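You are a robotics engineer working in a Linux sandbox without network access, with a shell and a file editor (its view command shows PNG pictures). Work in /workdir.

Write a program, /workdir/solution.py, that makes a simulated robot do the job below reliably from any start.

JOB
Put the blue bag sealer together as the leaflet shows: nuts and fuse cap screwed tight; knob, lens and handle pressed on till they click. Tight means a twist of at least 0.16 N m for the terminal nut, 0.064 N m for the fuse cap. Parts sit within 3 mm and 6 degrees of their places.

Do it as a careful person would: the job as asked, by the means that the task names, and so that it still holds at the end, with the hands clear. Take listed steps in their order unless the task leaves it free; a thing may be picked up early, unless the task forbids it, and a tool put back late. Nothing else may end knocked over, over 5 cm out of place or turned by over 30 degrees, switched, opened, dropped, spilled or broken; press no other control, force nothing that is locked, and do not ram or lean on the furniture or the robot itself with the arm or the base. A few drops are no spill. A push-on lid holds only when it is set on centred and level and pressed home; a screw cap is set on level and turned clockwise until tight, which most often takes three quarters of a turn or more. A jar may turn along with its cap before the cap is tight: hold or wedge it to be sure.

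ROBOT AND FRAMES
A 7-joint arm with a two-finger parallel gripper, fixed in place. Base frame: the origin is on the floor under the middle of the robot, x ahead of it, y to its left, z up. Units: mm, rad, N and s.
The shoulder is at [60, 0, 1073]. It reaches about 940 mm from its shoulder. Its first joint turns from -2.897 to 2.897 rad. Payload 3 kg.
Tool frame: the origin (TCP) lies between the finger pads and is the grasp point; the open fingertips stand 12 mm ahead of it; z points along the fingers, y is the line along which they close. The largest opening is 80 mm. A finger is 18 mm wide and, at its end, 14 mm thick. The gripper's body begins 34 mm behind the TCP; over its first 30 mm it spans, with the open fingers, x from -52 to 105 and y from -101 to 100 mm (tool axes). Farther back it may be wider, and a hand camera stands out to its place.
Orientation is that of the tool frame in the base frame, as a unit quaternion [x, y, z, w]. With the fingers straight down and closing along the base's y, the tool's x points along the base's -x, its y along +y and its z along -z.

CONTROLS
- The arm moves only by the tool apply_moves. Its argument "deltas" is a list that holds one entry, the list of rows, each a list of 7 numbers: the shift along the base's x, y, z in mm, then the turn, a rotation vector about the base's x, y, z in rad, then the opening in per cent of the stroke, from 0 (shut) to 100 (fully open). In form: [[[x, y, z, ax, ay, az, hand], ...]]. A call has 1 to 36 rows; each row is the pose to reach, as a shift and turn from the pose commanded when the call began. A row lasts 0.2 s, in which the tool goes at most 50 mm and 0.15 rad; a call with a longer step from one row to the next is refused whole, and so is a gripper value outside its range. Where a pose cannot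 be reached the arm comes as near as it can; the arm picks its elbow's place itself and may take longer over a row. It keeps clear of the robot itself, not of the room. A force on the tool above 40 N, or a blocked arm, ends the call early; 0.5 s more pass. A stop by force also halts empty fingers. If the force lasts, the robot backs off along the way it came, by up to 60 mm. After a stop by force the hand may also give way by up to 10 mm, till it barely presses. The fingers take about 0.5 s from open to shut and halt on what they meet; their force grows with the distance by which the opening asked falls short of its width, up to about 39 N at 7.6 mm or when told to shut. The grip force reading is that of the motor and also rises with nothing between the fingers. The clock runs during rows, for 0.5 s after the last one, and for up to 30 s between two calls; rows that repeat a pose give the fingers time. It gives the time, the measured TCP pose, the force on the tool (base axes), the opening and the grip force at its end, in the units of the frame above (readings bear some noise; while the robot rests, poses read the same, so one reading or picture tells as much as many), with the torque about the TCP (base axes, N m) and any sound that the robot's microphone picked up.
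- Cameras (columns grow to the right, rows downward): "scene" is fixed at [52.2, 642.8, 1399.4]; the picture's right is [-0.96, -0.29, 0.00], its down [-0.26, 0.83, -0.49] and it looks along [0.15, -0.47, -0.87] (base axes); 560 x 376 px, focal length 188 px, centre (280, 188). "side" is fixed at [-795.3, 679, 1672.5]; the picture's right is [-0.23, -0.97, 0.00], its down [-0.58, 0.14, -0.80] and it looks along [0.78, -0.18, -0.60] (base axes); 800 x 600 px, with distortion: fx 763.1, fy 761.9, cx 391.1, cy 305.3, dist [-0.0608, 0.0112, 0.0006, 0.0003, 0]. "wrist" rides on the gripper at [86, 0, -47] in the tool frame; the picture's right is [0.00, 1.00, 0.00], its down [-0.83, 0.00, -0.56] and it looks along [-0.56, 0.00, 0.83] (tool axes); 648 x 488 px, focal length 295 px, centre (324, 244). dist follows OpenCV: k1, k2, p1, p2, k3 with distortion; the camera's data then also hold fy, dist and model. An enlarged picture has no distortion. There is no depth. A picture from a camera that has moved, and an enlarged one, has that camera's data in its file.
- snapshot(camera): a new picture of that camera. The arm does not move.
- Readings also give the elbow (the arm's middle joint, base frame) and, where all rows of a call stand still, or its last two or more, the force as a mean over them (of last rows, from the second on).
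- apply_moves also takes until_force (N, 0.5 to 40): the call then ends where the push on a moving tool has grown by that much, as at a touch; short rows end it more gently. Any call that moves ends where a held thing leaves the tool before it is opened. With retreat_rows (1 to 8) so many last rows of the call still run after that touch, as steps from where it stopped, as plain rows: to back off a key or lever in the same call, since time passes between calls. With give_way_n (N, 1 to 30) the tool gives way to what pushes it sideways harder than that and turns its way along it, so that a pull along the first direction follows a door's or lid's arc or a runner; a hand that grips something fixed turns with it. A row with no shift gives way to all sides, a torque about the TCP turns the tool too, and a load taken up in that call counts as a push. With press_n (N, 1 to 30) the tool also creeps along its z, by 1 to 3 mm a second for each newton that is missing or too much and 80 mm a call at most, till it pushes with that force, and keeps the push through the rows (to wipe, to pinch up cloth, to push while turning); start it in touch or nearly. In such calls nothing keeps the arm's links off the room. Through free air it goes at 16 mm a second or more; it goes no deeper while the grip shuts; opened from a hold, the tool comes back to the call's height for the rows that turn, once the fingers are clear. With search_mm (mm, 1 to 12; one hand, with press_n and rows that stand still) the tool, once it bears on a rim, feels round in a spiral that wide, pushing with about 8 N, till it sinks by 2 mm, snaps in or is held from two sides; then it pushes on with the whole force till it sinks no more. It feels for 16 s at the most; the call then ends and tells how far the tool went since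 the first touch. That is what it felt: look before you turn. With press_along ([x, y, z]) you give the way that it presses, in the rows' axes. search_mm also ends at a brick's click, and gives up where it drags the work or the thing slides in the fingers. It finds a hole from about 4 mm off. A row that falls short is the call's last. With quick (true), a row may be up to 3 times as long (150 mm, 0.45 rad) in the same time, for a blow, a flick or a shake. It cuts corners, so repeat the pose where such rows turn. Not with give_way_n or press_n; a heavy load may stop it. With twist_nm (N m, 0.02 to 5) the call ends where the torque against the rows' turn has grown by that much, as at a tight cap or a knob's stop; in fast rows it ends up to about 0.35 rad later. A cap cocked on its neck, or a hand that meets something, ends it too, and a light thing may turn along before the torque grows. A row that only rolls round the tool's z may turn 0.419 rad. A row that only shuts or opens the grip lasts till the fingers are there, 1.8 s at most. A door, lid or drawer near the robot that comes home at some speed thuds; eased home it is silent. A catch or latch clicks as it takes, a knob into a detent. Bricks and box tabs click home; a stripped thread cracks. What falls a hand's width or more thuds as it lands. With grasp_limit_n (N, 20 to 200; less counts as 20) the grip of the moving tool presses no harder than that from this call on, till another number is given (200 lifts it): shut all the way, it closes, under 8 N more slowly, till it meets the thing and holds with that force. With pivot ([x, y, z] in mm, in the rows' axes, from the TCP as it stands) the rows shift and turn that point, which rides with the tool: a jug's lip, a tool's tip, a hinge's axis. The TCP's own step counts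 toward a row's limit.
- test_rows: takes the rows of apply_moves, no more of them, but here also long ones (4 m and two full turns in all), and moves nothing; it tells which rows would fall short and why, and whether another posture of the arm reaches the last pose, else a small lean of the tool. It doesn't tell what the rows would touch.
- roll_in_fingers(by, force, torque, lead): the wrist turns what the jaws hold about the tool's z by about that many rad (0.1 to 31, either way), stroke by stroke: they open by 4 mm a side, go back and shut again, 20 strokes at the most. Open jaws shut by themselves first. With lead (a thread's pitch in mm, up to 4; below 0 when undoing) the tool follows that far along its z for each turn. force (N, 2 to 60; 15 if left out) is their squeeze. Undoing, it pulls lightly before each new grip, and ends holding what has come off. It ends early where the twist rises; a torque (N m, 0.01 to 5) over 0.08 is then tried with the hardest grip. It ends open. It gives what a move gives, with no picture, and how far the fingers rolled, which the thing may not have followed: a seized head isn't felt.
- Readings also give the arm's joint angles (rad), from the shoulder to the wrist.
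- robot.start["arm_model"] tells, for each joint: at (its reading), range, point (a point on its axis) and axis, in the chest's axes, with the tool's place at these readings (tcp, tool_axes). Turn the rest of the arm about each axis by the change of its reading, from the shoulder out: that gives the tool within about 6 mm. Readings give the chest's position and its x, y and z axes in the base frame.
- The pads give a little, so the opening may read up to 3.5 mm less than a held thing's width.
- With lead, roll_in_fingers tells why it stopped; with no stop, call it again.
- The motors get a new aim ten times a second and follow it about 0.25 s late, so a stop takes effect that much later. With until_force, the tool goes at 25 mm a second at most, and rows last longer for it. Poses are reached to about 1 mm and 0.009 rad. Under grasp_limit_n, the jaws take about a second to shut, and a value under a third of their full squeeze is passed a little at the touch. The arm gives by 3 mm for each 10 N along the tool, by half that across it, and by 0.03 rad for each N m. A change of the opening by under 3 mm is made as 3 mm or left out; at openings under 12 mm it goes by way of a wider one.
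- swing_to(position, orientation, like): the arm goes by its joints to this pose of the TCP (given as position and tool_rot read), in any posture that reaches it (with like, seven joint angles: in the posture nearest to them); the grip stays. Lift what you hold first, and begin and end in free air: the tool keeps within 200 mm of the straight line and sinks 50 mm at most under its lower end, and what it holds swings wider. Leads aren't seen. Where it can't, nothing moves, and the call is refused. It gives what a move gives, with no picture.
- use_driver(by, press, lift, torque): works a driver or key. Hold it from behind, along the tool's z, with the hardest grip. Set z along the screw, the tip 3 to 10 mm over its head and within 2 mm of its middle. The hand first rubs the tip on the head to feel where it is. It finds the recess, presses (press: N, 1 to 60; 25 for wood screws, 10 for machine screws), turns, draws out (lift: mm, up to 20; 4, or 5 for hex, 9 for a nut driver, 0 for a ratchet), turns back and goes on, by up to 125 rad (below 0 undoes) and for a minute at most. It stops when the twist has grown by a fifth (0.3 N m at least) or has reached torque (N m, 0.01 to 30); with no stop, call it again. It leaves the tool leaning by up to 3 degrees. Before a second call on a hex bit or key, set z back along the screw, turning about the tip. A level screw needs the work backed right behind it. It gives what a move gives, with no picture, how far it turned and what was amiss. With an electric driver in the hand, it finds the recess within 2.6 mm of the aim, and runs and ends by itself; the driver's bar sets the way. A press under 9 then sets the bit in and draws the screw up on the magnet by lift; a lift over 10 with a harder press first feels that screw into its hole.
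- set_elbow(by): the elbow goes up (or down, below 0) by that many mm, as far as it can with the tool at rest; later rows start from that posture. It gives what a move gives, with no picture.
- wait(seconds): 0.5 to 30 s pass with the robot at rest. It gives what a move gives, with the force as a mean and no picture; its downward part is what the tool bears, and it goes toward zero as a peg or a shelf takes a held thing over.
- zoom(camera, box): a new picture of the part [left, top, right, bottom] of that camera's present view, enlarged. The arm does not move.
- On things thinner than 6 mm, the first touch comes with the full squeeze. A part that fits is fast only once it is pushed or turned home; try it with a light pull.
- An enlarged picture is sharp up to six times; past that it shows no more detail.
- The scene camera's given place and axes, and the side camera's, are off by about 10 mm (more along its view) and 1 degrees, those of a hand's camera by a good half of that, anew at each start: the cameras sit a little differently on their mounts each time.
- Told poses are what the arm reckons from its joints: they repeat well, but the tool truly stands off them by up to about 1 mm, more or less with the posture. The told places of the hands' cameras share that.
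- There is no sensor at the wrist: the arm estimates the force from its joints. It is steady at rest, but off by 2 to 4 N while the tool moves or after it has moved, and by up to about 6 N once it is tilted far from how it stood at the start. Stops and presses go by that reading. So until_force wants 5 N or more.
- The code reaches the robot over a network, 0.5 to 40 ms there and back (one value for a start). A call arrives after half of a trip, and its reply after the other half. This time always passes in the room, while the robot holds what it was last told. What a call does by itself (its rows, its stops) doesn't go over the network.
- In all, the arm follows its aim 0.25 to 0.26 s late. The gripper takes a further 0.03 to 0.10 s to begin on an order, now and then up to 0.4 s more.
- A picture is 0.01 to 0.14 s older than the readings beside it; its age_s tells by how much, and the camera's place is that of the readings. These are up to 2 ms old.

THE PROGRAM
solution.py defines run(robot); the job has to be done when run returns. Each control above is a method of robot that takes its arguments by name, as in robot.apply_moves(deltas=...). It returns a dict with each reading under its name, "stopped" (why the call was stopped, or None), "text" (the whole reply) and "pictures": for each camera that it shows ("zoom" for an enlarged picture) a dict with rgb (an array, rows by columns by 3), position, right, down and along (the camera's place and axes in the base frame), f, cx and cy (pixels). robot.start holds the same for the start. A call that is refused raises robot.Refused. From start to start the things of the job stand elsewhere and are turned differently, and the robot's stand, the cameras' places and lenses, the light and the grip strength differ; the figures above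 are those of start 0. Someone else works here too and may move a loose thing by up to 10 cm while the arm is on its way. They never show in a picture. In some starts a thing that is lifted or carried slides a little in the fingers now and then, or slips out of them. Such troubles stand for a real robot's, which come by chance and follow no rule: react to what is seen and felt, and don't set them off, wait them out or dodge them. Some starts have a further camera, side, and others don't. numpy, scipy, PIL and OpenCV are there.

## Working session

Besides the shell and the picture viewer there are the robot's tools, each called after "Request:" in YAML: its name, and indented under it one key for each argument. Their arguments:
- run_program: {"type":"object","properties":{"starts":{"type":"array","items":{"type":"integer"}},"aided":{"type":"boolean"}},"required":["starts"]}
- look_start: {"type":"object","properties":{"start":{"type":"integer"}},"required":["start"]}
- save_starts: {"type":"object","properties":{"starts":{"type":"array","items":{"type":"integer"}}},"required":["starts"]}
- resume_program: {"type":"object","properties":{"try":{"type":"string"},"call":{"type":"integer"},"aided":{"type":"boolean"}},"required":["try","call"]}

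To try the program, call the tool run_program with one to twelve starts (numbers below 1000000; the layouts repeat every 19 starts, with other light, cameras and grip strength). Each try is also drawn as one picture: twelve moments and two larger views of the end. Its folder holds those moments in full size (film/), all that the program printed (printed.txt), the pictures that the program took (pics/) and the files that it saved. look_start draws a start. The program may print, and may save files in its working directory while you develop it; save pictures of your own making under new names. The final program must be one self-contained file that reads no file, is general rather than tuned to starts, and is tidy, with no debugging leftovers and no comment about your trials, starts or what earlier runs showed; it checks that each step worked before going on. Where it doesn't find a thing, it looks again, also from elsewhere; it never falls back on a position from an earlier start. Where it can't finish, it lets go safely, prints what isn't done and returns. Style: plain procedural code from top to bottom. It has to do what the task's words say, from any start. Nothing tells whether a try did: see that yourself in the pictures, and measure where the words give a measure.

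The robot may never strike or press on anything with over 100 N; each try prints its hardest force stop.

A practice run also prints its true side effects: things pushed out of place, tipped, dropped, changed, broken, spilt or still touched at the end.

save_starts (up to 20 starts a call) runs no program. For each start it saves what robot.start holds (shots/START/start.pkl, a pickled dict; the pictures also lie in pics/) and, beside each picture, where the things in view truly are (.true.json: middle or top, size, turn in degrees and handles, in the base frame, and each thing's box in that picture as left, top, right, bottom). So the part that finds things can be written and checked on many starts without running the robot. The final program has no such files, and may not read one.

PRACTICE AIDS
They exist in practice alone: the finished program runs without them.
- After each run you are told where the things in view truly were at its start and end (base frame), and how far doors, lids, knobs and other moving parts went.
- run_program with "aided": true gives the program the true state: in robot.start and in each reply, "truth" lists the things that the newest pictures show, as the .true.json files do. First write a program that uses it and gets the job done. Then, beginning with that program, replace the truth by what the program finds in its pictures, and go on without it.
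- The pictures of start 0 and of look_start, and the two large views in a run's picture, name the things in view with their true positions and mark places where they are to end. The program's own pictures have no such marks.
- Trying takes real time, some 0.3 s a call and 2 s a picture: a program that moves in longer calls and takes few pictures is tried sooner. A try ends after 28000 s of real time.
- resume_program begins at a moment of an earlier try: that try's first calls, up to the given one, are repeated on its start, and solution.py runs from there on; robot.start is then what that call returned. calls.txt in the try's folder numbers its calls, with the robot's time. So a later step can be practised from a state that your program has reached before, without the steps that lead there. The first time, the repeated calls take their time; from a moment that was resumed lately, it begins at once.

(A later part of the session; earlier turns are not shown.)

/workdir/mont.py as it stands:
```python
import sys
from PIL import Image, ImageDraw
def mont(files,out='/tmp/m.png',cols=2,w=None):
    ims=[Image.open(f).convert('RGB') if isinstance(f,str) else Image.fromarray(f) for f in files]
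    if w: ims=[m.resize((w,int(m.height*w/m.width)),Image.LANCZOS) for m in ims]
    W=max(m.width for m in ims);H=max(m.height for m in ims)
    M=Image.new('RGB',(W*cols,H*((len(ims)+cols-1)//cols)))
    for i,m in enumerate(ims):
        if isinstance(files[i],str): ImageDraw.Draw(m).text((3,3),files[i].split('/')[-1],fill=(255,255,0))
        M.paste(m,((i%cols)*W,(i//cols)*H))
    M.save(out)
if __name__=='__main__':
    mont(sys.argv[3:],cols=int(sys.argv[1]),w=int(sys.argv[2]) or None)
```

```bash
cd /workdir; cat src/70_fitting.py src/80_main.py dev/common.py
```

```text
# ---------------------------------------------------------------- fitting a part

UP, FORWARD = np.array([0.0, 0.0, 1.0]), np.array([0.0, -1.0, 0.0])

# The side that each part comes from, and its distance from its seat: where it is lined up, where the hand
# stops, and where it has to be at least to have found its way in.
APPROACHES = {
    "bar": (UP, 24, 0, 3), "element": (UP, 17, 4.5, 7), "nut": (UP, 14, 3, 8), "cover": (UP, 13, 0, 3),
    "rail": (UP, 16, 5.5, 7.5), "fuse": (UP, 22, 0, 4), "cap": (UP, 29, 0, 5), "knob": (UP, 15, 0, 6),
    "lens": (UP, 14, 0, 6), "arm": (UP, 45, 0, 3), "pin": (FORWARD, 61, -0.5, 1.5), "handle": (UP, 14, 0, 4),
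}

# Threads: their pitch and the twist that they are turned to, a little over the one asked for.
THREADS = {"nut": (1.0, 0.19), "cap": (1.5, 0.085)}
CLICKING = ("knob", "lens", "handle")


def hand_for(job, part, offset):
    """The hand's pose that has the held part at the offset from its seat (in the case's axes)."""
    return shifted(seat_for(job, part, job["held"]), job["case"][:3, :3] @ offset) @ inverse(job["held"])


def off_seat(job, part, T):
    """How far a pose of the part is from its seat, in the case's axes."""
    return apply(inverse(job["case"] @ part["seat"]), T[:3, 3])


def see_work(job, part):
    """Looks at the held part and at the case; returns whether each of them shows."""
    view = take_view(job)
    held = see_held(job, part, view)
    in_hand = [(SHAPES[part["name"]], view["tool"] @ job["held"])]
    case = see_case(job, view, in_hand)
    if part["name"] == "handle" and case:
        arm = named(job, "arm")
        arm["pose"], _ = fit(SHAPES["arm"], arm["pose"], [view], (0.3, 1, 0.3, 0.001, 0.001, 0.007), screens=in_hand)
    return held, case


def seat_shift(job, part):
    """How far the tab for the handle stands off its place, since the arm has some play on its pin."""
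    if part["name"] != "handle":
        return np.zeros(3)
    return off_seat(job, part, named(job, "arm")["pose"] @ pose((TAB_X, 0, 0))) * (1, 1, 0)


def line_up(job, part, offset):
    """Brings the held part, by sight, to the offset from its seat. Returns whether it is still held."""
    for _ in range(4):
        move(job, hand_for(job, part, offset + seat_shift(job, part)), pace=10, until_force=2 * TOUCH)
        if not see_work(job, part)[0]:
            return False
        error = inverse(tool_pose(job)) @ hand_for(job, part, offset + seat_shift(job, part))
        if np.linalg.norm(error[:3, 3]) < 0.8 and np.linalg.norm(turn_of(error)) < 0.008:
            break
    return True


def carry(job, part):
    """Lifts the gripped part and carries it to above its seat. Returns whether it is still held."""
    move(job, raised(tool_pose(job), 25), pace=8)
    if not see_held(job, part, take_view(job)):
        return False
    side, hover, _, _ = APPROACHES[part["name"]]
    for _ in range(3):
        above = at_height(job, hand_for(job, part, side * hover), TRAVEL_HEIGHT)
        travel(job, above, turn_first=abs(wrist_angle(above) - wrist_angle(tool_pose(job))) > 1.6)
        held, case = see_work(job, part)
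        if case or not held:
            return held
        look_for_case(job)
    raise Trouble("the sealer's case does not show clearly")


def set_on(job, part):
    """Lines the held part up and feels it into its place. Returns whether it went in."""
    side, hover, stop, inside = APPROACHES[part["name"]]
    across = np.array([(1, 0, 0), np.cross(side, (1, 0, 0))])
    for dither in np.array([(0, 0), (0, 0), (0, 0.8), (0, -0.8), (0.8, 0), (-0.8, 0)]) @ across:
        if not line_up(job, part, side * hover + dither):
            return False
        feel_way(job, hand_for(job, part, side * stop + dither + seat_shift(job, part)), 2.5)
        see_held(job, part, take_view(job))
        if not holding(job) or off_seat(job, part, tool_pose(job) @ job["held"]) @ side < inside:
            return holding(job)
    move(job, hand_for(job, part, side * hover), pace=10)
    return False


def see_at_seat(job, part):
    """Looks for the part on or just over its seat. Returns how far it is from sitting right, in mm."""
    view, shape = take_view(job), SHAPES[part["name"]]
    if not see_case(job, view, [(shape, job["case"] @ part["seat"])]):
        return None
    seat, screens = job["case"] @ part["seat"], screens_for(job, part)
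    tilts = np.outer(np.linspace(-0.12, 0.12, 13), (0, 1, 0))
    perched = scan(shape, raised(seat, 8), [view], (6, 6, 10), 1.5, tilts, screens)
    T, share = fit_near_or_far(shape, seat, perched, view, (2, 2, 2, 0.01, 0.02, 0.02 * bool(PERIODS[part["name"]])), screens)
    part["pose"] = T if share > 0.5 else None
    points = outline(shape, np.full(3, 1e3), 9)[0]
    return np.linalg.norm(apply(T, points) - apply(seat, points), axis=1).max() if share > 0.5 else np.inf


def wring(job, part):
    """Gives the part two last strokes with a hard grip, which end with the fingers slipping on it."""
    start = hand_pose(tool_pose(job)[:3, 3], yaw_of(job["case"]) + np.pi / 2 + 0.9)
    for _ in range(2):
        move(job, start)
        set_opening(job, 0, grasp_limit_n=38)
        stay(job, 3)
        move(job, start @ pose(turn=(0, 0, 1.5)), turn_pace=0.1)
        set_opening(job, GRIPS[part["name"]][0] + ROOM, grasp_limit_n=200)


def screw_tight(job, part):
    """Turns the part down its thread. Returns whether it is down and stands the twist without turning on."""
    pitch, twist = THREADS[part["name"]]
    wrung = False
    for _ in range(7):
        rolled = command(job, "roll_in_fingers", by=5 * np.pi, force=20, torque=twist, lead=pitch)
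        job["opening"] = 100 * rolled["width"] / STROKE
        if wrung and rolled["stopped"] and rolled["fingers rolled"] < 1.5:
            return True
        gap = see_at_seat(job, part)
        if gap is None or part["pose"] is None or not on_its_post(job, part):
            return False
        height = max(0.0, off_seat(job, part, part["pose"])[2])
        place = apply(job["case"] @ part["seat"], np.add(GRIPS[part["name"]][1], height * UP))
        move(job, hand_pose(place, heading_of(tool_pose(job))), pace=3, until_force=TOUCH)
        wrung = bool(rolled["stopped"]) and height < 1.5
        if wrung:
            wring(job, part)
    return False


def push_till_click(job, forces):
    """Pushes down with each of the forces in turn; returns whether a click was heard."""
    start = tool_pose(job)
    for force in forces:
        move(job, raised(tool_pose(job), -3 - 0.3 * force), pace=0.6, until_force=force)
        clicked = any(word in job["reading"]["text"] for word in ("snap", "click"))
        move(job, start, pace=3)
        if clicked:
            return True
    return False


def press_home(job, part):
    """Presses the part on, first in the fingers and then with their tips. Returns whether it clicked."""
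    top = apply(tool_pose(job) @ job["held"], (0, 0, FACES[part["name"]][1]))
    clicked = push_till_click(job, (16, 25))
    if not clicked:
        let_go(job)
        set_opening(job, 0)
        feel_way(job, hand_pose(top + (FINGERTIP - 3) * UP, heading_of(tool_pose(job))), 3)
        clicked = push_till_click(job, (25, 34))
    elif part["name"] == "handle":
        for _ in range(2):
            see_work(job, part)
            move(job, hand_for(job, part, 0.5 * UP), pace=1, until_force=TOUCH)
    return clicked


def inspect(job, part):
    """Looks down at the part's seat with open fingers; returns whether the part sits there."""
    for _ in range(2):
        heading = yaw_of(job["case"]) + part["heading"]
        travel(job, hand_pose(apply(job["case"] @ part["seat"], GRIPS[part["name"]][1]) + 50 * UP, heading))
        gap = see_at_seat(job, part)
        if gap is not None:
            return gap < 2.6
        look_for_case(job)
    raise Trouble("the sealer's case does not show clearly")


def on_its_post(job, part):
    """Whether a part that is screwed or pressed on stands where only that is left to do."""
    x, y, z = off_seat(job, part, part["pose"]) - seat_shift(job, part)
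    return part["name"] in (*THREADS, *CLICKING) and np.hypot(x, y) < 3 and z < APPROACHES[part["name"]][3] + 1


def fit_part(job, part):
    """Fetches the part and fits it, trying again when it is lost or does not sit right."""
    fast, brought = part["name"] not in (*THREADS, *CLICKING), False
    for _ in range(6):
        if part["pose"] is None:
            look_for(job, part)
        if not grip_part(job, part):
            part["missed"].append(part["pose"][:3, 3])
            part["pose"] = None
        elif on_its_post(job, part) or carry(job, part) and set_on(job, part):
            if part["name"] in THREADS:
                fast = screw_tight(job, part)
            elif not fast:
                fast = press_home(job, part)
            let_go(job)
            brought = True
        else:
            put_back(job)
            brought = True
        if brought and inspect(job, part) and fast:
            part["done"] = True
            return
    raise Trouble(f"the {part['label']} does not sit right")


# ---------------------------------------------------------------- the job

ALONG, ACROSS = np.pi, np.pi / 2

# The leaflet's steps: the part, its name in words, its seat in the case's frame and the hand's heading there.
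STEPS = [
    ("bar", "insulating bar", (STRIP_X, STRIP_Y, DECK), ALONG),
    ("element", "heating element", (STRIP_X, STRIP_Y, DECK + 8), ALONG),
    ("nut", "terminal nut by the hinge", (STUD_X[0], STRIP_Y, DECK + 9), ACROSS),
    ("nut", "terminal nut at the free end", (STUD_X[1], STRIP_Y, DECK + 9), ACROSS),
    ("cover", "strip cover", (STRIP_X, STRIP_Y, DECK + 1), ALONG),
    ("rail", "back clamp rail", (STRIP_X, RAIL_Y[0] + 0.5, DECK), ALONG),
    ("rail", "front clamp rail", (STRIP_X, RAIL_Y[1] - 0.5, DECK), ALONG),
    ("fuse", "fuse", (FUSE_X, CONTROL_Y, DECK), ACROSS),
    ("cap", "fuse cap", (FUSE_X, CONTROL_Y, DECK + 8.5), ACROSS),
    ("knob", "timer knob", (TIMER_X, CONTROL_Y, DECK + 2), ACROSS),
    ("lens", "lamp lens", (LAMP_X, CONTROL_Y, DECK + 1.5), ACROSS),
    ("arm", "pressure arm", (0, STRIP_Y, HINGE_Z - 25), ALONG),
    ("pin", "hinge pin", (HINGE_X, STRIP_Y - 30.2, HINGE_Z), ACROSS),
    ("handle", "handle", (TAB_X, STRIP_Y, HINGE_Z + 10), ALONG),
]


def new_job(robot):
    job = {"robot": robot, "reading": robot.start, "opening": 100.0, "case": None, "held": None}
    job["mount"] = job["told_mount"] = inverse(tool_pose(job)) @ told_camera(robot.start["pictures"]["wrist"])
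    job["parts"] = [{"name": name, "label": label, "seat": pose(seat), "heading": heading}
                    for name, label, seat, heading in STEPS]
    job["things"] = [{"name": "stand"}, {"name": "tray"}] + job["parts"]
    for thing in job["things"]:
        thing.update(pose=None, done=False, missed=[])
    return job


def clear_away(job):
    """Puts back what is still held and lifts the hand clear."""
    if job["held"] is not None:
        put_back(job)
    if job["case"] is not None:
        move(job, at_height(job, tool_pose(job), TRAVEL_HEIGHT + 60))


def run(robot):
    job = new_job(robot)
    try:
        survey(job)
        for part in job["parts"]:
            fit_part(job, part)
    except (Trouble, robot.Refused) as trouble:
        print(f"Stopped: {trouble}.")
    clear_away(job)
    missing = [part["label"] for part in job["parts"] if not part["done"]]
    print("Not fitted: " + ", ".join(missing) + "." if missing else "The sealer is put together.")


# ======== DEV ========
import pickle,time,os,sys,traceback,re
np.set_printoptions(suppress=True,linewidth=200,precision=1)
NAME={'blue sealer case':'case','insulating bar':'bar','heating element':'element','clamp rail':'rail','strip cover':'cover','ceramic fuse':'fuse','blue pressure arm':'arm','hinge pin':'pin','terminal nut':'nut','fuse cap':'cap','timer knob':'knob','lamp lens':'lens','arm handle':'handle','knob tray':'tray'}
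DEV=dict(n=0,views=[],fits=[],job=None,truth=None,log=open('dev.txt','w'),base=0)
def say(*a,**k): print(*a,file=DEV['log'],flush=True,**k)
class Spy:
    def __init__(s,r): s.r=r; s.start=r.start; s.Refused=r.Refused
    def __getattr__(s,k):
        f=getattr(s.r,k)
        def g(**a):
            o=f(**a); DEV['n']+=1
            if o.get('truth') is not None: DEV['truth']=o['truth']
            if k not in('snapshot','zoom'):
                opt={x:y for x,y in a.items() if x!='deltas'}
                txt=[l for l in o['text'].split('\n') if not l.split(':')[0].strip() in('t','position','tool_rot','wrist_force','ft_torque','width','finger_force','joint angles','elbow','mean force','chest position','chest axes',"joints allow a turn about the tool's z of",'truth','','stops so far')]
                if k!='apply_moves' or o['stopped'] or txt or DEV.get('all'):
                    j=DEV['job']; p=apply(inverse(j['case']),o['position']) if j and j.get('case') is not None and 'position' in o else ''
                    t=' '.join(txt).replace("the force on the tool changed by as much as was asked; the commanded pose now lies on the row's line, as far along as the tool got",'touch')
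                    say('  #%d'%DEV['n'],k[:5],opt,p,'F',o.get('wrist_force'),'w',o.get('width'),'|',t[:420])
            return o
        return g
_take=take_view
def take_view(job):
    v=_take(job); v['n']=DEV['n']; DEV['last']=v
    w={k:x for k,x in v.items() if k not in('tones','colours','free','rgb')}; w['rgb']=cv2.imencode('.jpg',v['rgb'],[1,95,cv2.IMWRITE_JPEG_SAMPLING_FACTOR,cv2.IMWRITE_JPEG_SAMPLING_FACTOR_444])[1].tobytes(); w['truth']=DEV['truth']; DEV['views'].append(w)
    return v
_fit=fit
def fit(shape,start,views,*a,**k):
    T,q=_fit(shape,start,views,*a,**k)
    nm=[n for n in SHAPES if SHAPES[n] is shape]
    DEV['fits'].append((nm[0] if nm else '?',T,q,[v['n'] for v in views],[([n for n in SHAPES if SHAPES[n] is s][0],P) for s,P in k.get('screens',())],sys._getframe(3 if sys._getframe(1).f_code.co_name=='<listcomp>' else 1).f_code.co_name))
    return T,q
def rel(T,ref):
    if T is None or ref is None: return 'None'
    D=inverse(ref)@T; return '%s %s'%(D[:3,3],(turn_of(D)*1000).round(0).astype(int))
def shares(k): return ' '.join('%.2f'%f[2] for f in DEV['fits'][k:])
def truth(job,*names):
    tr=DEV['truth']
    if tr is None: return
    for t in tr:
        if NAME.get(t['name']) in names:
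            say('   TRUE',t['name'],apply(inverse(job['case']),t['centre']),'yaw',round(t['yaw']-np.degrees(yaw_of(job['case']))),'tilt',t['tilt'],np.array(t['foot_top_z'])-702)
def save_state(job,tag):
    pickle.dump({k:v for k,v in job.items() if k not in('robot','reading')},open('state_%s.pkl'%tag,'wb')); say('== state',tag,'after call',DEV['n'],'t',job['reading']['t'])
def dump():
    pickle.dump(dict(views=DEV['views'],fits=DEV['fits'],job={k:v for k,v in DEV['job'].items() if k not in('robot',)and k!='reading'}),open('log.pkl','wb'))
def resume(robot,path,call=0):
    robot=Spy(robot); job=pickle.load(open('/workdir/runs/'+path,'rb')); job.update(robot=robot,reading=robot.start); DEV['job']=job; DEV['n']=call; return job
def wrapf(name,before=None,after=None):
    f=globals()[name]
    def g(job,*a,**k):
        c=before(job,*a) if before else None
        k0=len(DEV['fits']); r=f(job,*a,**k)
        if after: after(job,r,c,k0,*a)
        return r
    globals()[name]=g
wrapf('see_held',lambda j,*a:j['held'].copy(),lambda j,r,c,k,p,v:say('   held#%d'%v['n'],r,shares(k),rel(j['held'],c),'w',j['reading']['width']))
wrapf('see_case',lambda j,*a:j['case'].copy(),lambda j,r,c,k,v,*a:say('   case#%d'%v['n'],r,shares(k),rel(j['case'],c)))
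wrapf('look_closely',lambda j,p,v:p['pose'].copy(),lambda j,r,c,k,p,v:say('   look#%d'%v[-1]['n'],r,shares(k),rel(p['pose'],c),'at',rel(p['pose'],j['case'])))
wrapf('grip_part',None,lambda j,r,c,k,p:say('  grip',r,'w',j['reading']['width'],'force',j['reading']['finger_force'],'at',rel(tool_pose(j),j['case']).split(']')[0],'heading %.2f'%wrap(heading_of(tool_pose(j))-yaw_of(j['case'])),'wrist %.2f'%wrist_angle(tool_pose(j))))
wrapf('inspect',None,lambda j,r,c,k,p:(say('  INSPECT',p['name'],r,shares(k),rel(p['pose'],j['case']@p['seat'])),truth(j,p['name'])))
wrapf('see_at_seat',None,lambda j,r,c,k,p:say('   seat#%d'%DEV['n'],None if r is None else round(r,1),shares(k),rel(p['pose'],j['case']@p['seat'])))
wrapf('set_on',None,lambda j,r,c,k,p:say('  set_on',r,off_seat(j,p,tool_pose(j)@j['held'])))
wrapf('look_for',lambda j,p:say('  !! LOOK_FOR',p['label']),lambda j,r,c,k,p:(say('  found',rel(p['pose'],j['case'])),truth(j,p['name'])))
wrapf('look_for_case',lambda j:say('  !! LOOK_FOR_CASE'))
wrapf('spot_loose_things',None,lambda j,r,c,k,v:say('  spotted',[(t['name'],None if t['pose'] is None else (*apply(inverse(j['case']),t['pose'][:3,3]).round().astype(int).tolist(),round(float(wrap(yaw_of(t['pose'])-yaw_of(j['case']))),2))) for t in j['things'] if not t['done']]))
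wrapf('fit_part',lambda j,p:(save_state(j,str([q is p for q in j['parts']].index(True))),say('##',p['label'])))
_new=new_job
def new_job(robot):
    DEV['job']=_new(Spy(robot)); return DEV['job']
_run=run
def run(robot):
    try: _run(robot)
    except Exception: say(traceback.format_exc()); raise
    finally: dump()
```

```bash
cd /workdir; cat src/30_shapes.py src/34_finding.py
```

```text
# ---------------------------------------------------------------- the sealer's parts
# The case's frame: x from the hinge to the free end, y from the controls to the back, z up from the counter.
# Every part has its origin in the middle of its underside; the hinge pin in the middle of its head.

STROKE = 80.0
DECK = 60.0
STRIP_Y = 12.0
STUD_X = (-75.0, 145.0)
STRIP_X = 35.0
RAIL_Y = (STRIP_Y + 21.5, STRIP_Y - 21.5)
CONTROL_Y = -36.0
FUSE_X, TIMER_X, LAMP_X = -60.0, 35.0, 115.0
HINGE_X, HINGE_Z = -138.0, 96.0
TAB_X = 109.8


def case_shape():
    shape = block((-165, -52.5, 5), (165, 52.5, DECK + 0.2), 4.2)
    for x in STUD_X:
        shape += rod((x, STRIP_Y, DECK), 2.8, 20, bevel=(0.8, 0.8))
    for x in (STRIP_X - 60, STRIP_X + 60):
        for y in RAIL_Y:
            shape += rod((x, y, DECK), 1.95, 12.1, bevel=(0.8, 0.8))
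    shape += rod((FUSE_X, CONTROL_Y, DECK + 0.2), 7.5, 18) + ring((FUSE_X, CONTROL_Y, DECK + 18.2), 4.5)
    shape += ring((TIMER_X, CONTROL_Y, DECK + 2.2), 7) + rod((TIMER_X, CONTROL_Y, DECK + 2.2), 2.9, 10.9, bevel=(0.8, 0.8))
    shape += ring((LAMP_X, CONTROL_Y, DECK + 1.1), 9.1) + rod((LAMP_X, CONTROL_Y, DECK + 1.1), 4, 8.8, bevel=(1, 1))
    for y in (STRIP_Y - 22.7, STRIP_Y + 18.9):
        shape += block((HINGE_X - 19.9, y, DECK + 0.2), (HINGE_X + 19.9, y + 3.8, 110))
        shape += ring((HINGE_X, y, HINGE_Z), 3.75, 1)
    return shape + solid_box((HINGE_X - 18, STRIP_Y - 19, DECK), (HINGE_X + 18, STRIP_Y + 19, 82))


def drilled_strip(length, width, height, pitch, bore):
    return (block((-length / 2, -width / 2, 0), (length / 2, width / 2, height))
            + ring((-pitch / 2, 0, height), bore / 2) + ring((pitch / 2, 0, height), bore / 2))


def element_shape():
    shape = block((-102, -3, 0), (102, 3, 1))
    for x in (-110, 110):
        shape += block((x - 8, -8, 0), (x + 8, 8, 1)) + ring((x, 0, 1), 3.5)
    return shape


def arm_shape():
    return (block((-149.8, -17.9, 0), (-126.2, 17.9, 35)) + block((-126.2, -18, 15), (150, 18, 35), 2.3)
            + ring((HINGE_X, -17.9, 25), 3.6, 1) + ring((HINGE_X, 17.9, 25), 3.6, 1)
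            + block((TAB_X - 12, -6, 35), (TAB_X + 12, 6, 42.7)) + solid_box((-57, -5.5, 0), (126, 5.5, 15)))


def lens_shape():
    return rod((0, 0, 0), 8.5, 13.2, bevel=(1.0, 3.5))


def pin_shape():
    return ring((0, -7.5, 0), 6.5, 1) + rod((0, -5.2, 0), 8, 12.7, 1) + rod((0, 7.5, 0), 3, 56, 1, bevel=(1.6, 3.7))


def tray_shape():
    return sum((line((side * 104.6, -105, 13), (side * 104.6, 105, 13))
                + line((-95, side * 114.8, 13), (95, side * 114.8, 13)) for side in (-1, 1)), [])


SHAPES = {
    "case": case_shape(),
    "bar": drilled_strip(240, 22, 8, 220, 7.2),
    "element": element_shape(),
    "nut": rod((0, 0, 3), 11.55, 10) + ring((0, 0, 13), 3.3),
    "cover": block((-95, -14.2, 0), (95, 14.2, 9.7)),
    "rail": drilled_strip(159.8, 13, 9, 120, 5.6),
    "fuse": rod((0, 0, 0), 3.1, 32, bevel=(0.5, 0.5)) + ring((0, 0, 26.3), 3.1) + ring((0, 0, 5.7), 3.1),
    "cap": rod((0, 0, 0), 11.65, 26.9, bevel=(1.15, 2.5)),
    "knob": rod((0, 0, 0), 12.5, 17, bevel=(1.5, 5)),
    "lens": lens_shape(),
    "arm": arm_shape(),
    "pin": pin_shape(),
    "handle": block((-36.1, -23, 0), (36.1, 23, 14.2)) + block((-36.1, -23.2, 9), (36.1, 23.2, 19.4), 5),
    "tray": tray_shape(),
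    "stand": block((-9.7, -9.7, 0), (9.7, 9.7, 12.5), 0.8),
}

# The turn about its upright after which a thing looks the same; 0 for round things.
PERIODS = {"case": 2 * np.pi, "arm": 2 * np.pi, "pin": 2 * np.pi, "stand": np.pi / 2,
           "bar": np.pi, "element": np.pi, "cover": np.pi, "rail": np.pi, "handle": np.pi, "tray": np.pi,
           "nut": 0, "fuse": 0, "cap": 0, "knob": 0, "lens": 0}

# Colours against the picture's grey, as the middle and spread of log green, log red/green and log blue/green.
COLOURS = {
    "blue": ((0.1, -0.35, 0.35), (0.8, 0.2, 0.17)),
    "pale": ((0.8, 0.0, 0.03), (0.5, 0.13, 0.17)),
    "steel": ((0.5, 0.0, 0.03), (0.9, 0.13, 0.17)),
    "grey": ((0.2, -0.03, 0.05), (0.5, 0.12, 0.12)),
    "black": ((-0.7, -0.03, 0.06), (0.5, 0.14, 0.14)),
    "tan": ((0.4, 0.24, -0.32), (0.7, 0.12, 0.14)),
    "copper": ((-0.2, 0.5, -0.48), (0.9, 0.16, 0.2)),
    "brass": ((0.2, 0.25, -1.0), (0.9, 0.18, 0.35)),
    "red": ((-0.8, 1.4, 0.0), (0.9, 0.5, 0.35)),
}

# What a thing shows from above: colour, height, and patches (x, y, half length, half width, corner radius).
FACES = {
    "case": ("blue", DECK, [(0, 0, 165, 52, 4)]),
    "bar": ("pale", 8, [(0, 0, 120, 11, 1)]),
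    "element": ("copper", 1, [(-110, 0, 8, 8, 1), (110, 0, 8, 8, 1)]),
    "nut": ("brass", 13, [(0, 0, 11.5, 11.5, 11.5)]),
    "cover": ("tan", 9.7, [(0, 0, 95, 14, 1)]),
    "rail": ("pale", 9, [(0, 0, 80, 6.5, 1)]),
    "fuse": ("steel", 32, [(0, 0, 3.1, 3.1, 3.1)]),
    "cap": ("black", 26, [(0, 0, 11.5, 11.5, 11.5)]),
    "knob": ("pale", 16, [(0, 0, 12, 12, 12)]),
    "lens": ("red", 11, [(0, 0, 8.5, 8.5, 8.5)]),
    "arm": ("blue", 35, [(0, 0, 150, 18, 2)]),
    "pin": ("black", 0, [(0, 0, 8, 7.5, 2)]),
    "handle": ("black", 16, [(0, 0, 36, 23, 2)]),
    "tray": ("grey", 13, [(0, 0, 104.6, 114.8, 12)]),
    "stand": ("tan", 12.5, [(0, 0, 9.7, 9.7, 1)]),
}


def pad_edges(width):
    shape = []
    for side in (-1, 1):
        inner, rear, joint, outer = (side * (width / 2 + depth) for depth in (1.5, 8.4, 9.33, 14.15))
        shape += line((9, joint, -5), (9, joint, 6)) + line((9, inner, -5.86), (9, joint, -5.86))
        shape += line((9, inner, 9.47), (9, outer, 9.47))
        shape += line((8, rear, -5.86), (-8, rear, -5.67)) + line((-9, inner, -5.67), (-9, rear, -5.67))
    return shape


def finger_shape(width):
    shape = []
    for side in (-1, 1):
        for inner, outer, half, back, front in ((0.3, 14.5, 9.8, -7, 11.5), (5, 20, 11, -20, -6), (10, 30, 12, -45, -16)):
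            y = sorted((side * (width / 2 + inner), side * (width / 2 + outer)))
            shape += solid_box((-half, y[0], back), (half, y[1], front))
    return shape


def free_of_fingers(view):
    """A mask of the picture that leaves the fingers out."""
    mask = np.full(view["rgb"].shape[:2], 255, np.uint8)
    fingers, tool = view["screens"][0]
    for _, low, high in fingers:
        corners = np.array(np.meshgrid(*np.c_[low - 2, high + 2])).reshape(3, -1).T
        cv2.fillConvexPoly(mask, cv2.convexHull(project(view, apply(tool, corners)).astype(np.int32)), 0)
    return mask



# ---------------------------------------------------------------- finding a thing in pictures

PLAN_CELL = 1.5


def likeness(colours, name):
    middle, spread = COLOURS[FACES[name][0]]
    return np.exp(-0.5 * (((colours - np.float32(middle)) / np.float32(spread)) ** 2).sum(axis=-1))


def face_mask(name, turn):
    """The thing's top face drawn on a grid of plan cells round its origin, and that grid."""
    patches = FACES[name][2]
    reach = int(max(np.hypot(abs(x) + a, abs(y) + b) for x, y, a, b, _ in patches) / PLAN_CELL) + 3
    grid = np.dstack(np.meshgrid(*[np.arange(-reach, reach + 1) * PLAN_CELL] * 2))
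    turned = grid @ level_pose((0, 0, 0), turn)[:2, :2]
    outside = [np.linalg.norm(np.maximum(np.abs(turned - (x, y)) - (a - corner, b - corner), 0), axis=2) - corner
               for x, y, a, b, corner in patches]
    return np.clip(0.5 - np.min(outside, axis=0) / PLAN_CELL, 0, 1).astype(np.float32), grid


def face_size(name):
    return max(np.hypot(abs(x) + a, abs(y) + b) for x, y, a, b, _ in FACES[name][2])


def likely_poses(name, views, frame, area, turn_range, count):
    """Level poses on the frame's x-y plane where both the colour and the outline of the top face show."""
    total, weight = 0.0, 1e-3
    for view in views:
        plans = [plan_view(view, frame @ pose((0, 0, FACES[name][1])), *area, PLAN_CELL, layer)
                 for layer in ("colours", "tones")]
        shown = plans[0][1][..., None].astype(np.float32)
        total = total + shown * np.dstack([likeness(plans[0][0], name), edge_field(plans[1][0], 1.2)])
        weight = weight + shown
    layers = cv2.split(total / weight)
    step = min(0.3, 6.0 / face_size(name))
    limit = min(turn_range, PERIODS[name] / 2, np.pi / 2) if name != "pin" else 0.0
    turns = np.linspace(-limit, limit, 2 * int(np.ceil(limit / step)) + 1)
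    scores = []
    for turn in turns:
        mask = face_mask(name, turn)[0]
        dy, dx = np.gradient(cv2.GaussianBlur(mask, (0, 0), 0.7))
        rim = (dx ** 2 + dy ** 2).sum()
        colour, straight, slanted = (cv2.filter2D(layer, -1, kernel, borderType=cv2.BORDER_CONSTANT) for layer, kernel
                                     in zip(layers, (mask / mask.sum(), (dx ** 2 - dy ** 2) / rim, 2 * dx * dy / rim)))
        scores.append(colour * np.maximum(straight + slanted, 0))
    best, chosen, poses = np.max(scores, axis=0), np.argmax(scores, axis=0), []
    for _ in range(count):
        _, score, _, (column, row) = cv2.minMaxLoc(best)
        if score < 0.01:
            break
        poses.append(frame @ level_pose((*(area[0] + PLAN_CELL * np.array([column, row])), 0), turns[chosen[row, column]]))
        cv2.circle(best, (column, row), int(12 / PLAN_CELL), 0, -1)
    return poses


def colour_share(name, T, views):
    """How well the thing's top face has its colour, in the view that shows this best."""
    mask, grid = face_mask(name, 0.0)
    points = grid[mask > 0.99]
    points = apply(T, np.c_[points, np.full(len(points), FACES[name][1])][::1 + len(points) // 300])
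    shares = [0.0]
    for view in views:
        pixels = project(view, points)
        shown = in_picture(view, pixels) & (sample(view["free"], pixels)[...] > 254)
        if shown.mean() > 0.25:
            shares.append(float(likeness(sample(view["colours"], pixels[shown]), name).mean()))
    return max(shares)


def facing(views, T, count):
    """The views that have the thing nearest to their middle."""
    def off_axis(view):
        local = apply(inverse(view["camera"]), T[:3, 3])
        return np.arctan2(np.linalg.norm(local[:2]), local[2])
    return sorted(views, key=off_axis)[:count]


def pin_down(name, guess, views, span=(6, 6, 4), turn_range=0.03, screens=()):
    """The pose of a thing that lies level near the guess, and how sure that is (0 to 1)."""
    turns = np.zeros((1, 3))
    if PERIODS[name]:
        count = int(np.ceil(turn_range * np.linalg.norm(outline(SHAPES[name], np.ones(3) * 1e3, 9)[0], axis=1).max() / 3))
        turns = np.outer(np.linspace(-turn_range, turn_range, 2 * count + 1), (0, 0, 1))
    T = scan(SHAPES[name], guess, views, span, 2.0, turns, screens)
    T, share = fit(SHAPES[name], T, views, (3, 3, 3, 0.001, 0.001, 0.03 if PERIODS[name] else 0), screens=screens)
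    return T, share * min(1.0, colour_share(name, T, views) / 0.2)


def find(name, views, frame, area, turn_range, doubts=()):
    """The best pose for the thing on the frame's x-y plane, and how sure that is.
    Each doubt is a place and the amount by which a find there counts less."""
    best = (None, 0.0)
    for guess in likely_poses(name, views, frame, area, turn_range, 5 + len(doubts) // 2):
        if name == "pin":
            found = [pin_down(name, guess, facing(views, guess, 3), (4, 4, 4), turn_range)]
        else:
            flips = (0, np.pi) if PERIODS[name] > np.pi else (0,)
            found = [pin_down(name, guess @ pose(turn=(0, 0, flip)), facing(views, guess, 3),
                              turn_range=min(0.15, 3 / face_size(name))) for flip in flips]
        for T, sure in found:
            sure -= sum(doubt for place, doubt in doubts if np.linalg.norm(T[:2, 3] - place[:2]) < 12)
            best = (T, sure) if sure > best[1] else best
    return best
```

```bash
cd /workdir; cat src/20_edges.py; cat show.py; cat build.sh
```

```text
# ---------------------------------------------------------------- outlines of shapes
# A shape is a list of edges ("line", "ring", "flank") and of solids that hide edges ("box", "rod").

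def line(a, b):
    return [("line", np.array(a, float), np.array(b, float))]


def ring(centre, radius, axis=2):
    return [("ring", np.array(centre, float), radius, axis)]


def solid_box(low, high):
    return [("box", np.array(low, float), np.array(high, float))]


def solid_rod(foot, radius, length, axis=2):
    return [("rod", np.array(foot, float), radius, length, axis)]


def flank(foot, radius, length, axis=2):
    foot = np.array(foot, float)
    return [("flank", foot, foot + length * np.eye(3)[axis], radius)]


def rod(foot, radius, length, axis=2, bevel=(0, 0)):
    """A cylinder whose top is bevelled by (width, height)."""
    top = np.array(foot, float) + length * np.eye(3)[axis]
    shape = flank(foot, radius, length - bevel[1], axis) + solid_rod(foot, radius, length - bevel[1], axis)
    shape += ring(foot, radius, axis) + ring(top - bevel[1] * np.eye(3)[axis], radius, axis)
    if bevel[1]:
        shape += ring(top, radius - bevel[0], axis) + solid_rod(foot, radius - bevel[0], length, axis)
    return shape


def block(low, high, fillet=0.0):
    """A box, with sharp or rounded edges."""
    low, high = np.array(low, float) + fillet, np.array(high, float) - fillet
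    shape = [] if fillet else solid_box(low, high)
    for axis in range(3):
        if fillet:
            shape += solid_box(low - fillet * np.eye(3)[axis], high + fillet * np.eye(3)[axis])
        for first in (low, high):
            for second in (low, high):
                a = low.copy()
                a[(axis + 1) % 3], a[(axis + 2) % 3] = first[(axis + 1) % 3], second[(axis + 2) % 3]
                length = high[axis] - low[axis]
                shape += flank(a, fillet, length, axis) if fillet else line(a, a + length * np.eye(3)[axis])
    return shape


def outline(shape, eye, step):
    """Points on the edges as seen from the eye, their directions and the number of their edge."""
    points, ways, owners = [], [], []
    for number, (kind, start, *rest) in enumerate(shape):
        if kind == "ring":
            radius, axis = rest
            count = max(12, int(2 * np.pi * radius / step))
            angle = (np.arange(count) + 0.5) * 2 * np.pi / count
            a, b = np.eye(3)[(axis + 1) % 3], np.eye(3)[(axis + 2) % 3]
            P = start + radius * (np.outer(np.cos(angle), a) + np.outer(np.sin(angle), b))
            D = np.outer(-np.sin(angle), a) + np.outer(np.cos(angle), b)
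        elif kind in ("line", "flank"):
            span = rest[0] - start
            count = int(np.clip(np.linalg.norm(span) / step, 2, 50))
            P = start + np.outer((np.arange(count) + 0.5) / count, span)
            way = unit(span)
            if kind == "flank":
                toward = eye - start - way * ((eye - start) @ way)
                sine = min(rest[1] / np.linalg.norm(toward), 0.99)
                ahead, aside = unit(toward) * sine, np.cross(way, unit(toward)) * np.sqrt(1 - sine ** 2)
                P = np.vstack([P + rest[1] * (ahead + aside), P + rest[1] * (ahead - aside)])
            D = np.tile(way, (len(P), 1))
        else:
            continue
        points.append(P)
        ways.append(D)
        owners.append(np.full(len(P), number))
    return np.vstack(points), np.vstack(ways), np.concatenate(owners)


def hidden(shape, points, eye, margin):
    """Which points have a solid of the shape, grown by the margin, between them and the eye."""
    rays = eye - points
    rays = np.where(np.abs(rays) < 1e-9, 1e-9, rays)
    covered = np.zeros(len(points), bool)
    for kind, start, *rest in shape:
        if kind == "box":
            a, b = (start - margin - points) / rays, (rest[0] + margin - points) / rays
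            near, far = np.minimum(a, b).max(axis=1), np.maximum(a, b).min(axis=1)
        elif kind == "rod":
            radius, length, axis = rest
            across = [(axis + 1) % 3, (axis + 2) % 3]
            offset, ray = (points - start)[:, across], rays[:, across]
            square, mixed = (ray ** 2).sum(axis=1), (offset * ray).sum(axis=1)
            root = np.sqrt(np.maximum(mixed ** 2 - square * ((offset ** 2).sum(axis=1) - (radius + margin) ** 2), 0))
            a = (start[axis] - margin - points[:, axis]) / rays[:, axis]
            b = (start[axis] + length + margin - points[:, axis]) / rays[:, axis]
            near = np.maximum((-mixed - root) / square, np.minimum(a, b))
            far = np.minimum((-mixed + root) / square, np.maximum(a, b))
        else:
            continue
        covered |= (far > np.maximum(near, 0)) & (near < 1)
    return covered


# ---------------------------------------------------------------- fitting a shape to pictures
# A view holds a picture ("rgb", with "tones" for edges and "colours"), its lens ("f", "centre"), the camera's
# pose ("camera") and the shapes that may stand in the way ("screens": pairs of shape and pose).

def tones_of(rgb):
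    red, green, blue = cv2.split(cv2.GaussianBlur(rgb.astype(np.float32), (0, 0), 0.8))
    return cv2.merge([(red + 2 * green + blue) / 4, 0.8 * (red - green), 0.7 * (blue - green)])


def colours_of(rgb):
    red, green, blue = cv2.split(np.log(cv2.GaussianBlur(rgb.astype(np.float32), (0, 0), 1.0) + 4))
    colours = cv2.merge([green, red - green, blue - green])
    tint = np.linalg.norm(colours[::4, ::4, 1:], axis=2)
    return colours - np.median(colours[::4, ::4][tint <= max(0.3, np.percentile(tint, 10))], axis=0)


def project(view, points):
    local = apply(inverse(view["camera"]), points)
    depth = np.maximum(local[..., 2:], 1.0)
    return local[..., :2] / depth * view["f"] + view["centre"]


def in_picture(view, pixels, border=4):
    height, width = view["rgb"].shape[:2]
    return ((pixels > border) & (pixels < (width - 1 - border, height - 1 - border))).all(axis=-1)


def sample(image, pixels):
    pixels = np.asarray(pixels, np.float32)
    values = cv2.remap(image, pixels.reshape(len(pixels), -1, 2), None, cv2.INTER_LINEAR,
                       borderMode=cv2.BORDER_REPLICATE)
    return values.reshape(pixels.shape[:-1] + image.shape[2:])


def seen_edges(view, shape, T, step, screens=()):
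    """The shape's visible edge points (in its own frame), their pixels, and the edges' normals there."""
    eye = view["camera"][:3, 3]
    own_eye = apply(inverse(T), eye)
    points, ways, owners = outline(shape, own_eye, step)
    placed = apply(T, points)
    pixels = project(view, placed)
    along = project(view, apply(T, points + 0.1 * ways)) - pixels
    scale = view["f"] / np.linalg.norm(placed - eye, axis=1)
    keep = in_picture(view, pixels) & (np.linalg.norm(along, axis=1) > 0.02 * scale)
    keep &= ~hidden(shape, points, own_eye, -0.12)
    for other, place in list(view["screens"]) + list(screens):
        back = inverse(place)
        keep &= ~hidden(other, apply(back, placed), apply(back, eye), 0.0)
    along = unit(along[keep])
    return {"view": view, "points": points[keep], "pixels": pixels[keep], "owners": owners[keep],
            "normals": np.c_[-along[:, 1], along[:, 0]], "scale": scale[keep]}


def contrast_across(edges, reach):
    """The picture's contrast at whole-pixel offsets of -reach to reach across each edge point."""
    normals = edges["normals"][:, None, None, :]
    offsets = np.arange(-reach - 1, reach + 2)[None, :, None, None]
    sideways = np.array([-2.0, -1.0, 0.0, 1.0, 2.0])[None, None, :, None] * normals[..., ::-1] * (1, -1)
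    profile = sample(edges["view"]["tones"], edges["pixels"][:, None, None, :] + offsets * normals + sideways)
    profile = profile.mean(axis=2)
    return np.linalg.norm(profile[:, 2:] - profile[:, :-2], axis=2) / 2


def edge_candidates(edges, reach):
    """The three most marked edges across each point: their offsets in pixels and their weights."""
    contrast = contrast_across(edges, reach + 1)
    before, middle, after = contrast[:, :-2], contrast[:, 1:-1], contrast[:, 2:]
    floor = np.maximum(1.5, 0.2 * middle.max(axis=1, keepdims=True))
    strength = np.where((middle >= before) & (middle > after) & (middle > floor), middle, 0)
    offsets = np.arange(-reach, reach + 1) + 0.5 * (after - before) / np.maximum(2 * middle - before - after, 1e-6)
    best = np.argsort(-strength, axis=1)[:, :3]
    strength = np.take_along_axis(strength, best, axis=1)
    return np.take_along_axis(offsets, best, axis=1), strength ** 2 / (strength ** 2 + 16.0)


def edge_motion(edges, T):
    """Pixels that each edge point moves across its edge per mm and rad of the shape's own motion."""
    motion = []
    for change in np.diag([0.1, 0.1, 0.1, 1e-3, 1e-3, 1e-3]):
        moved = project(edges["view"], apply(T @ pose(change[:3], change[3:]), edges["points"]))
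        motion.append(((moved - edges["pixels"]) * edges["normals"]).sum(axis=1) / change.sum())
    return np.array(motion).T


def fit(shape, start, views, freedom, reach=2.0, step=1.5, screens=()):
    """Moves the shape onto the edges in the views. Freedom is the expected error of the start pose
    along and about the shape's own axes, reach the distance in mm over which edges attract it.
    Returns the pose and the share of the outline that lies on an edge."""
    T, share = start, 0.0
    stiffness = 1 / np.maximum(np.array(freedom, float), 1e-6) ** 2
    for width in np.geomspace(reach, 0.25, 5):
        found = []
        for view in views:
            edges = seen_edges(view, shape, T, step, screens)
            if len(edges["points"]):
                spread = np.maximum(width * edges["scale"], 1.0)
                found.append((*edge_candidates(edges, int(1.5 * np.median(spread)) + 2), edge_motion(edges, T),
                              spread, np.hypot(0.6, 0.15 * edges["scale"])))
        if not found:
            return start, 0.0
        offsets, strength, motion, spread, noise = (np.concatenate(part) for part in zip(*found))
        gone = inverse(start) @ T
        gone, change = np.r_[gone[:3, 3], turn_of(gone)], np.zeros(6)
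        for _ in range(6):
            gap = offsets - (motion @ change)[:, None]
            weight = strength * np.exp(-(gap / spread[:, None]) ** 2)
            weight /= (weight.sum(axis=1, keepdims=True) + 0.2) * (4 * noise[:, None] ** 2)
            change = np.linalg.solve(motion.T @ (motion * weight.sum(axis=1)[:, None]) + np.diag(stiffness),
                                     motion.T @ (weight * offsets).sum(axis=1) - stiffness * gone)
        T = T @ pose(change[:3], change[3:])
        share = float(np.mean((strength * (np.abs(gap) < 1.5 * noise[:, None])).max(axis=1)))
    return T, share


def fit_near_or_far(shape, near, far, view, freedom, screens, step=1.5):
    """Fits the shape from the pose that is expected and from another one, which has to do clearly better."""
    fits = [fit(shape, start, [view], freedom, step=step, screens=screens) for start in (near, far)]
    return fits[1] if fits[1][1] > max(fits[0][1] + 0.08, 0.45) else fits[0]


def edge_field(tones, spread):
    """How clearly edges run, and which way (as a doubled angle), within about so many pixels of each pixel."""
    tones = cv2.GaussianBlur(tones, (0, 0), 0.5 + 0.25 * spread)
    dx, dy = (cv2.Sobel(tones, cv2.CV_32F, *order, scale=(1 + 0.4 * spread) / 8) for order in ((1, 0), (0, 1)))
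    xx, yy, xy = (cv2.GaussianBlur(product.sum(axis=2), (0, 0), 0.6 * spread) for product in (dx * dx, dy * dy, dx * dy))
    return np.dstack([xx - yy, 2 * xy]) / (xx + yy + 12.0)[..., None]


def scan(shape, start, views, span, cell, turns=((0, 0, 0),), screens=(), frame=None):
    """Tries the shape on a grid of shifts up to span, for each of the turns, and returns the best pose.
    Shifts and turns are along and about the frame's axes, or else the shape's own."""
    frame = start if frame is None else frame
    axes = [np.arange(-np.ceil(half / cell), np.ceil(half / cell) + 1) * cell for half in span]
    shifts = np.array(np.meshgrid(*axes)).reshape(3, -1).T @ frame[:3, :3].T
    fields, best = {}, (-np.inf, start)
    for turn in turns:
        T, score = frame @ pose(turn=turn) @ inverse(frame) @ start, np.zeros(len(shifts))
        for number, view in enumerate(views):
            edges = seen_edges(view, shape, T, 1.5, screens)
            if len(edges["points"]) < 8:
                continue
            if number not in fields:
                fields[number] = edge_field(view["tones"], max(1.0, 0.6 * cell * np.median(edges["scale"])))
            some = slice(None, None, 1 + len(edges["points"]) // 250)
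            across, along = edges["normals"][some].T
            pixels = project(view, apply(T, edges["points"][some])[:, None] + shifts)
            field = sample(fields[number], pixels) * in_picture(view, pixels)[..., None]
            score += (field[..., 0].T @ (across ** 2 - along ** 2) + field[..., 1].T @ (2 * across * along)) / len(across)
        if score.max() > best[0]:
            best = (score.max(), pose(shifts[score.argmax()]) @ T)
    return best[1]
import sys,pickle,cv2,numpy as np,glob
exec(''.join(open(f).read() for f in sorted(glob.glob('/workdir/src/*.py'))))
from mont import mont
def load(run):
    L=pickle.load(open('/workdir/runs/%s/log.pkl'%run,'rb')); V={}
    for v in L['views']:
        v['rgb']=cv2.imdecode(np.frombuffer(v['rgb'],np.uint8),1); V[v['n']]=v
    L['V']=V; return L
def full(L,n):
    v=L['V'][n]
    if 'tones' not in v:
        v['tones']=tones_of(v['rgb']); v['colours']=colours_of(v['rgb']); set_mount([v],L['job']['mount'])
    return v
def draw(v,items,crop=None,size=640):
    pts=[seen_edges(v,SHAPES[n],T,1.0,sc)['pixels'] for n,T,sc in items]
    H,W=v['rgb'].shape[:2]; x0,y0,x1,y1=0,0,W,H
    if crop and len(pts) and len(pts[-1]):
        c=(pts[-1].min(0)+pts[-1].max(0))/2; h=max(45,(pts[-1].max(0)-pts[-1].min(0)).max()/2+15)
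        x0,y0=int(max(0,c[0]-h*1.33)),int(max(0,c[1]-h)); x1,y1=int(min(W,c[0]+h*1.33)),int(min(H,c[1]+h))
    s=min(size/(x1-x0),size*.753/(y1-y0)); im=cv2.resize(v['rgb'][y0:y1,x0:x1],None,fx=s,fy=s,interpolation=cv2.INTER_CUBIC)
    for k,p in enumerate(pts):
        for q in (p+.5-(x0,y0))*s: cv2.circle(im,(int(q[0]),int(q[1])),0 if s<1.5 else 1,[(0,255,0),(255,0,255),(255,255,0),(0,255,255)][k%4],-1)
    cv2.putText(im,str(v['n']),(5,18),0,.6,(255,255,0),2); return im
if __name__=='__main__':
    L=load(sys.argv[1]); out=[]
    for a in sys.argv[2:]:
        n,*nm=a.split(':'); v=full(L,int(n))
        F=[f for f in L['fits'] if f[3][-1]==int(n) and f[0]!='?' and (not nm or f[0]==nm[0])][-3:]
        print(n,[(f[0],round(f[2],2),f[5]) for f in F])
        out.append(draw(v,[(f[0],f[1],[(SHAPES[s],P) for s,P in f[4]]) for f in F],bool(nm)))
    mont(out,cols=2)
#!/bin/bash
# usage: build.sh [dev files]  -> solution.py
cd /workdir; cat $(ls src/*.py | sort) "$@" > solution.py; python3 -m py_compile solution.py
```

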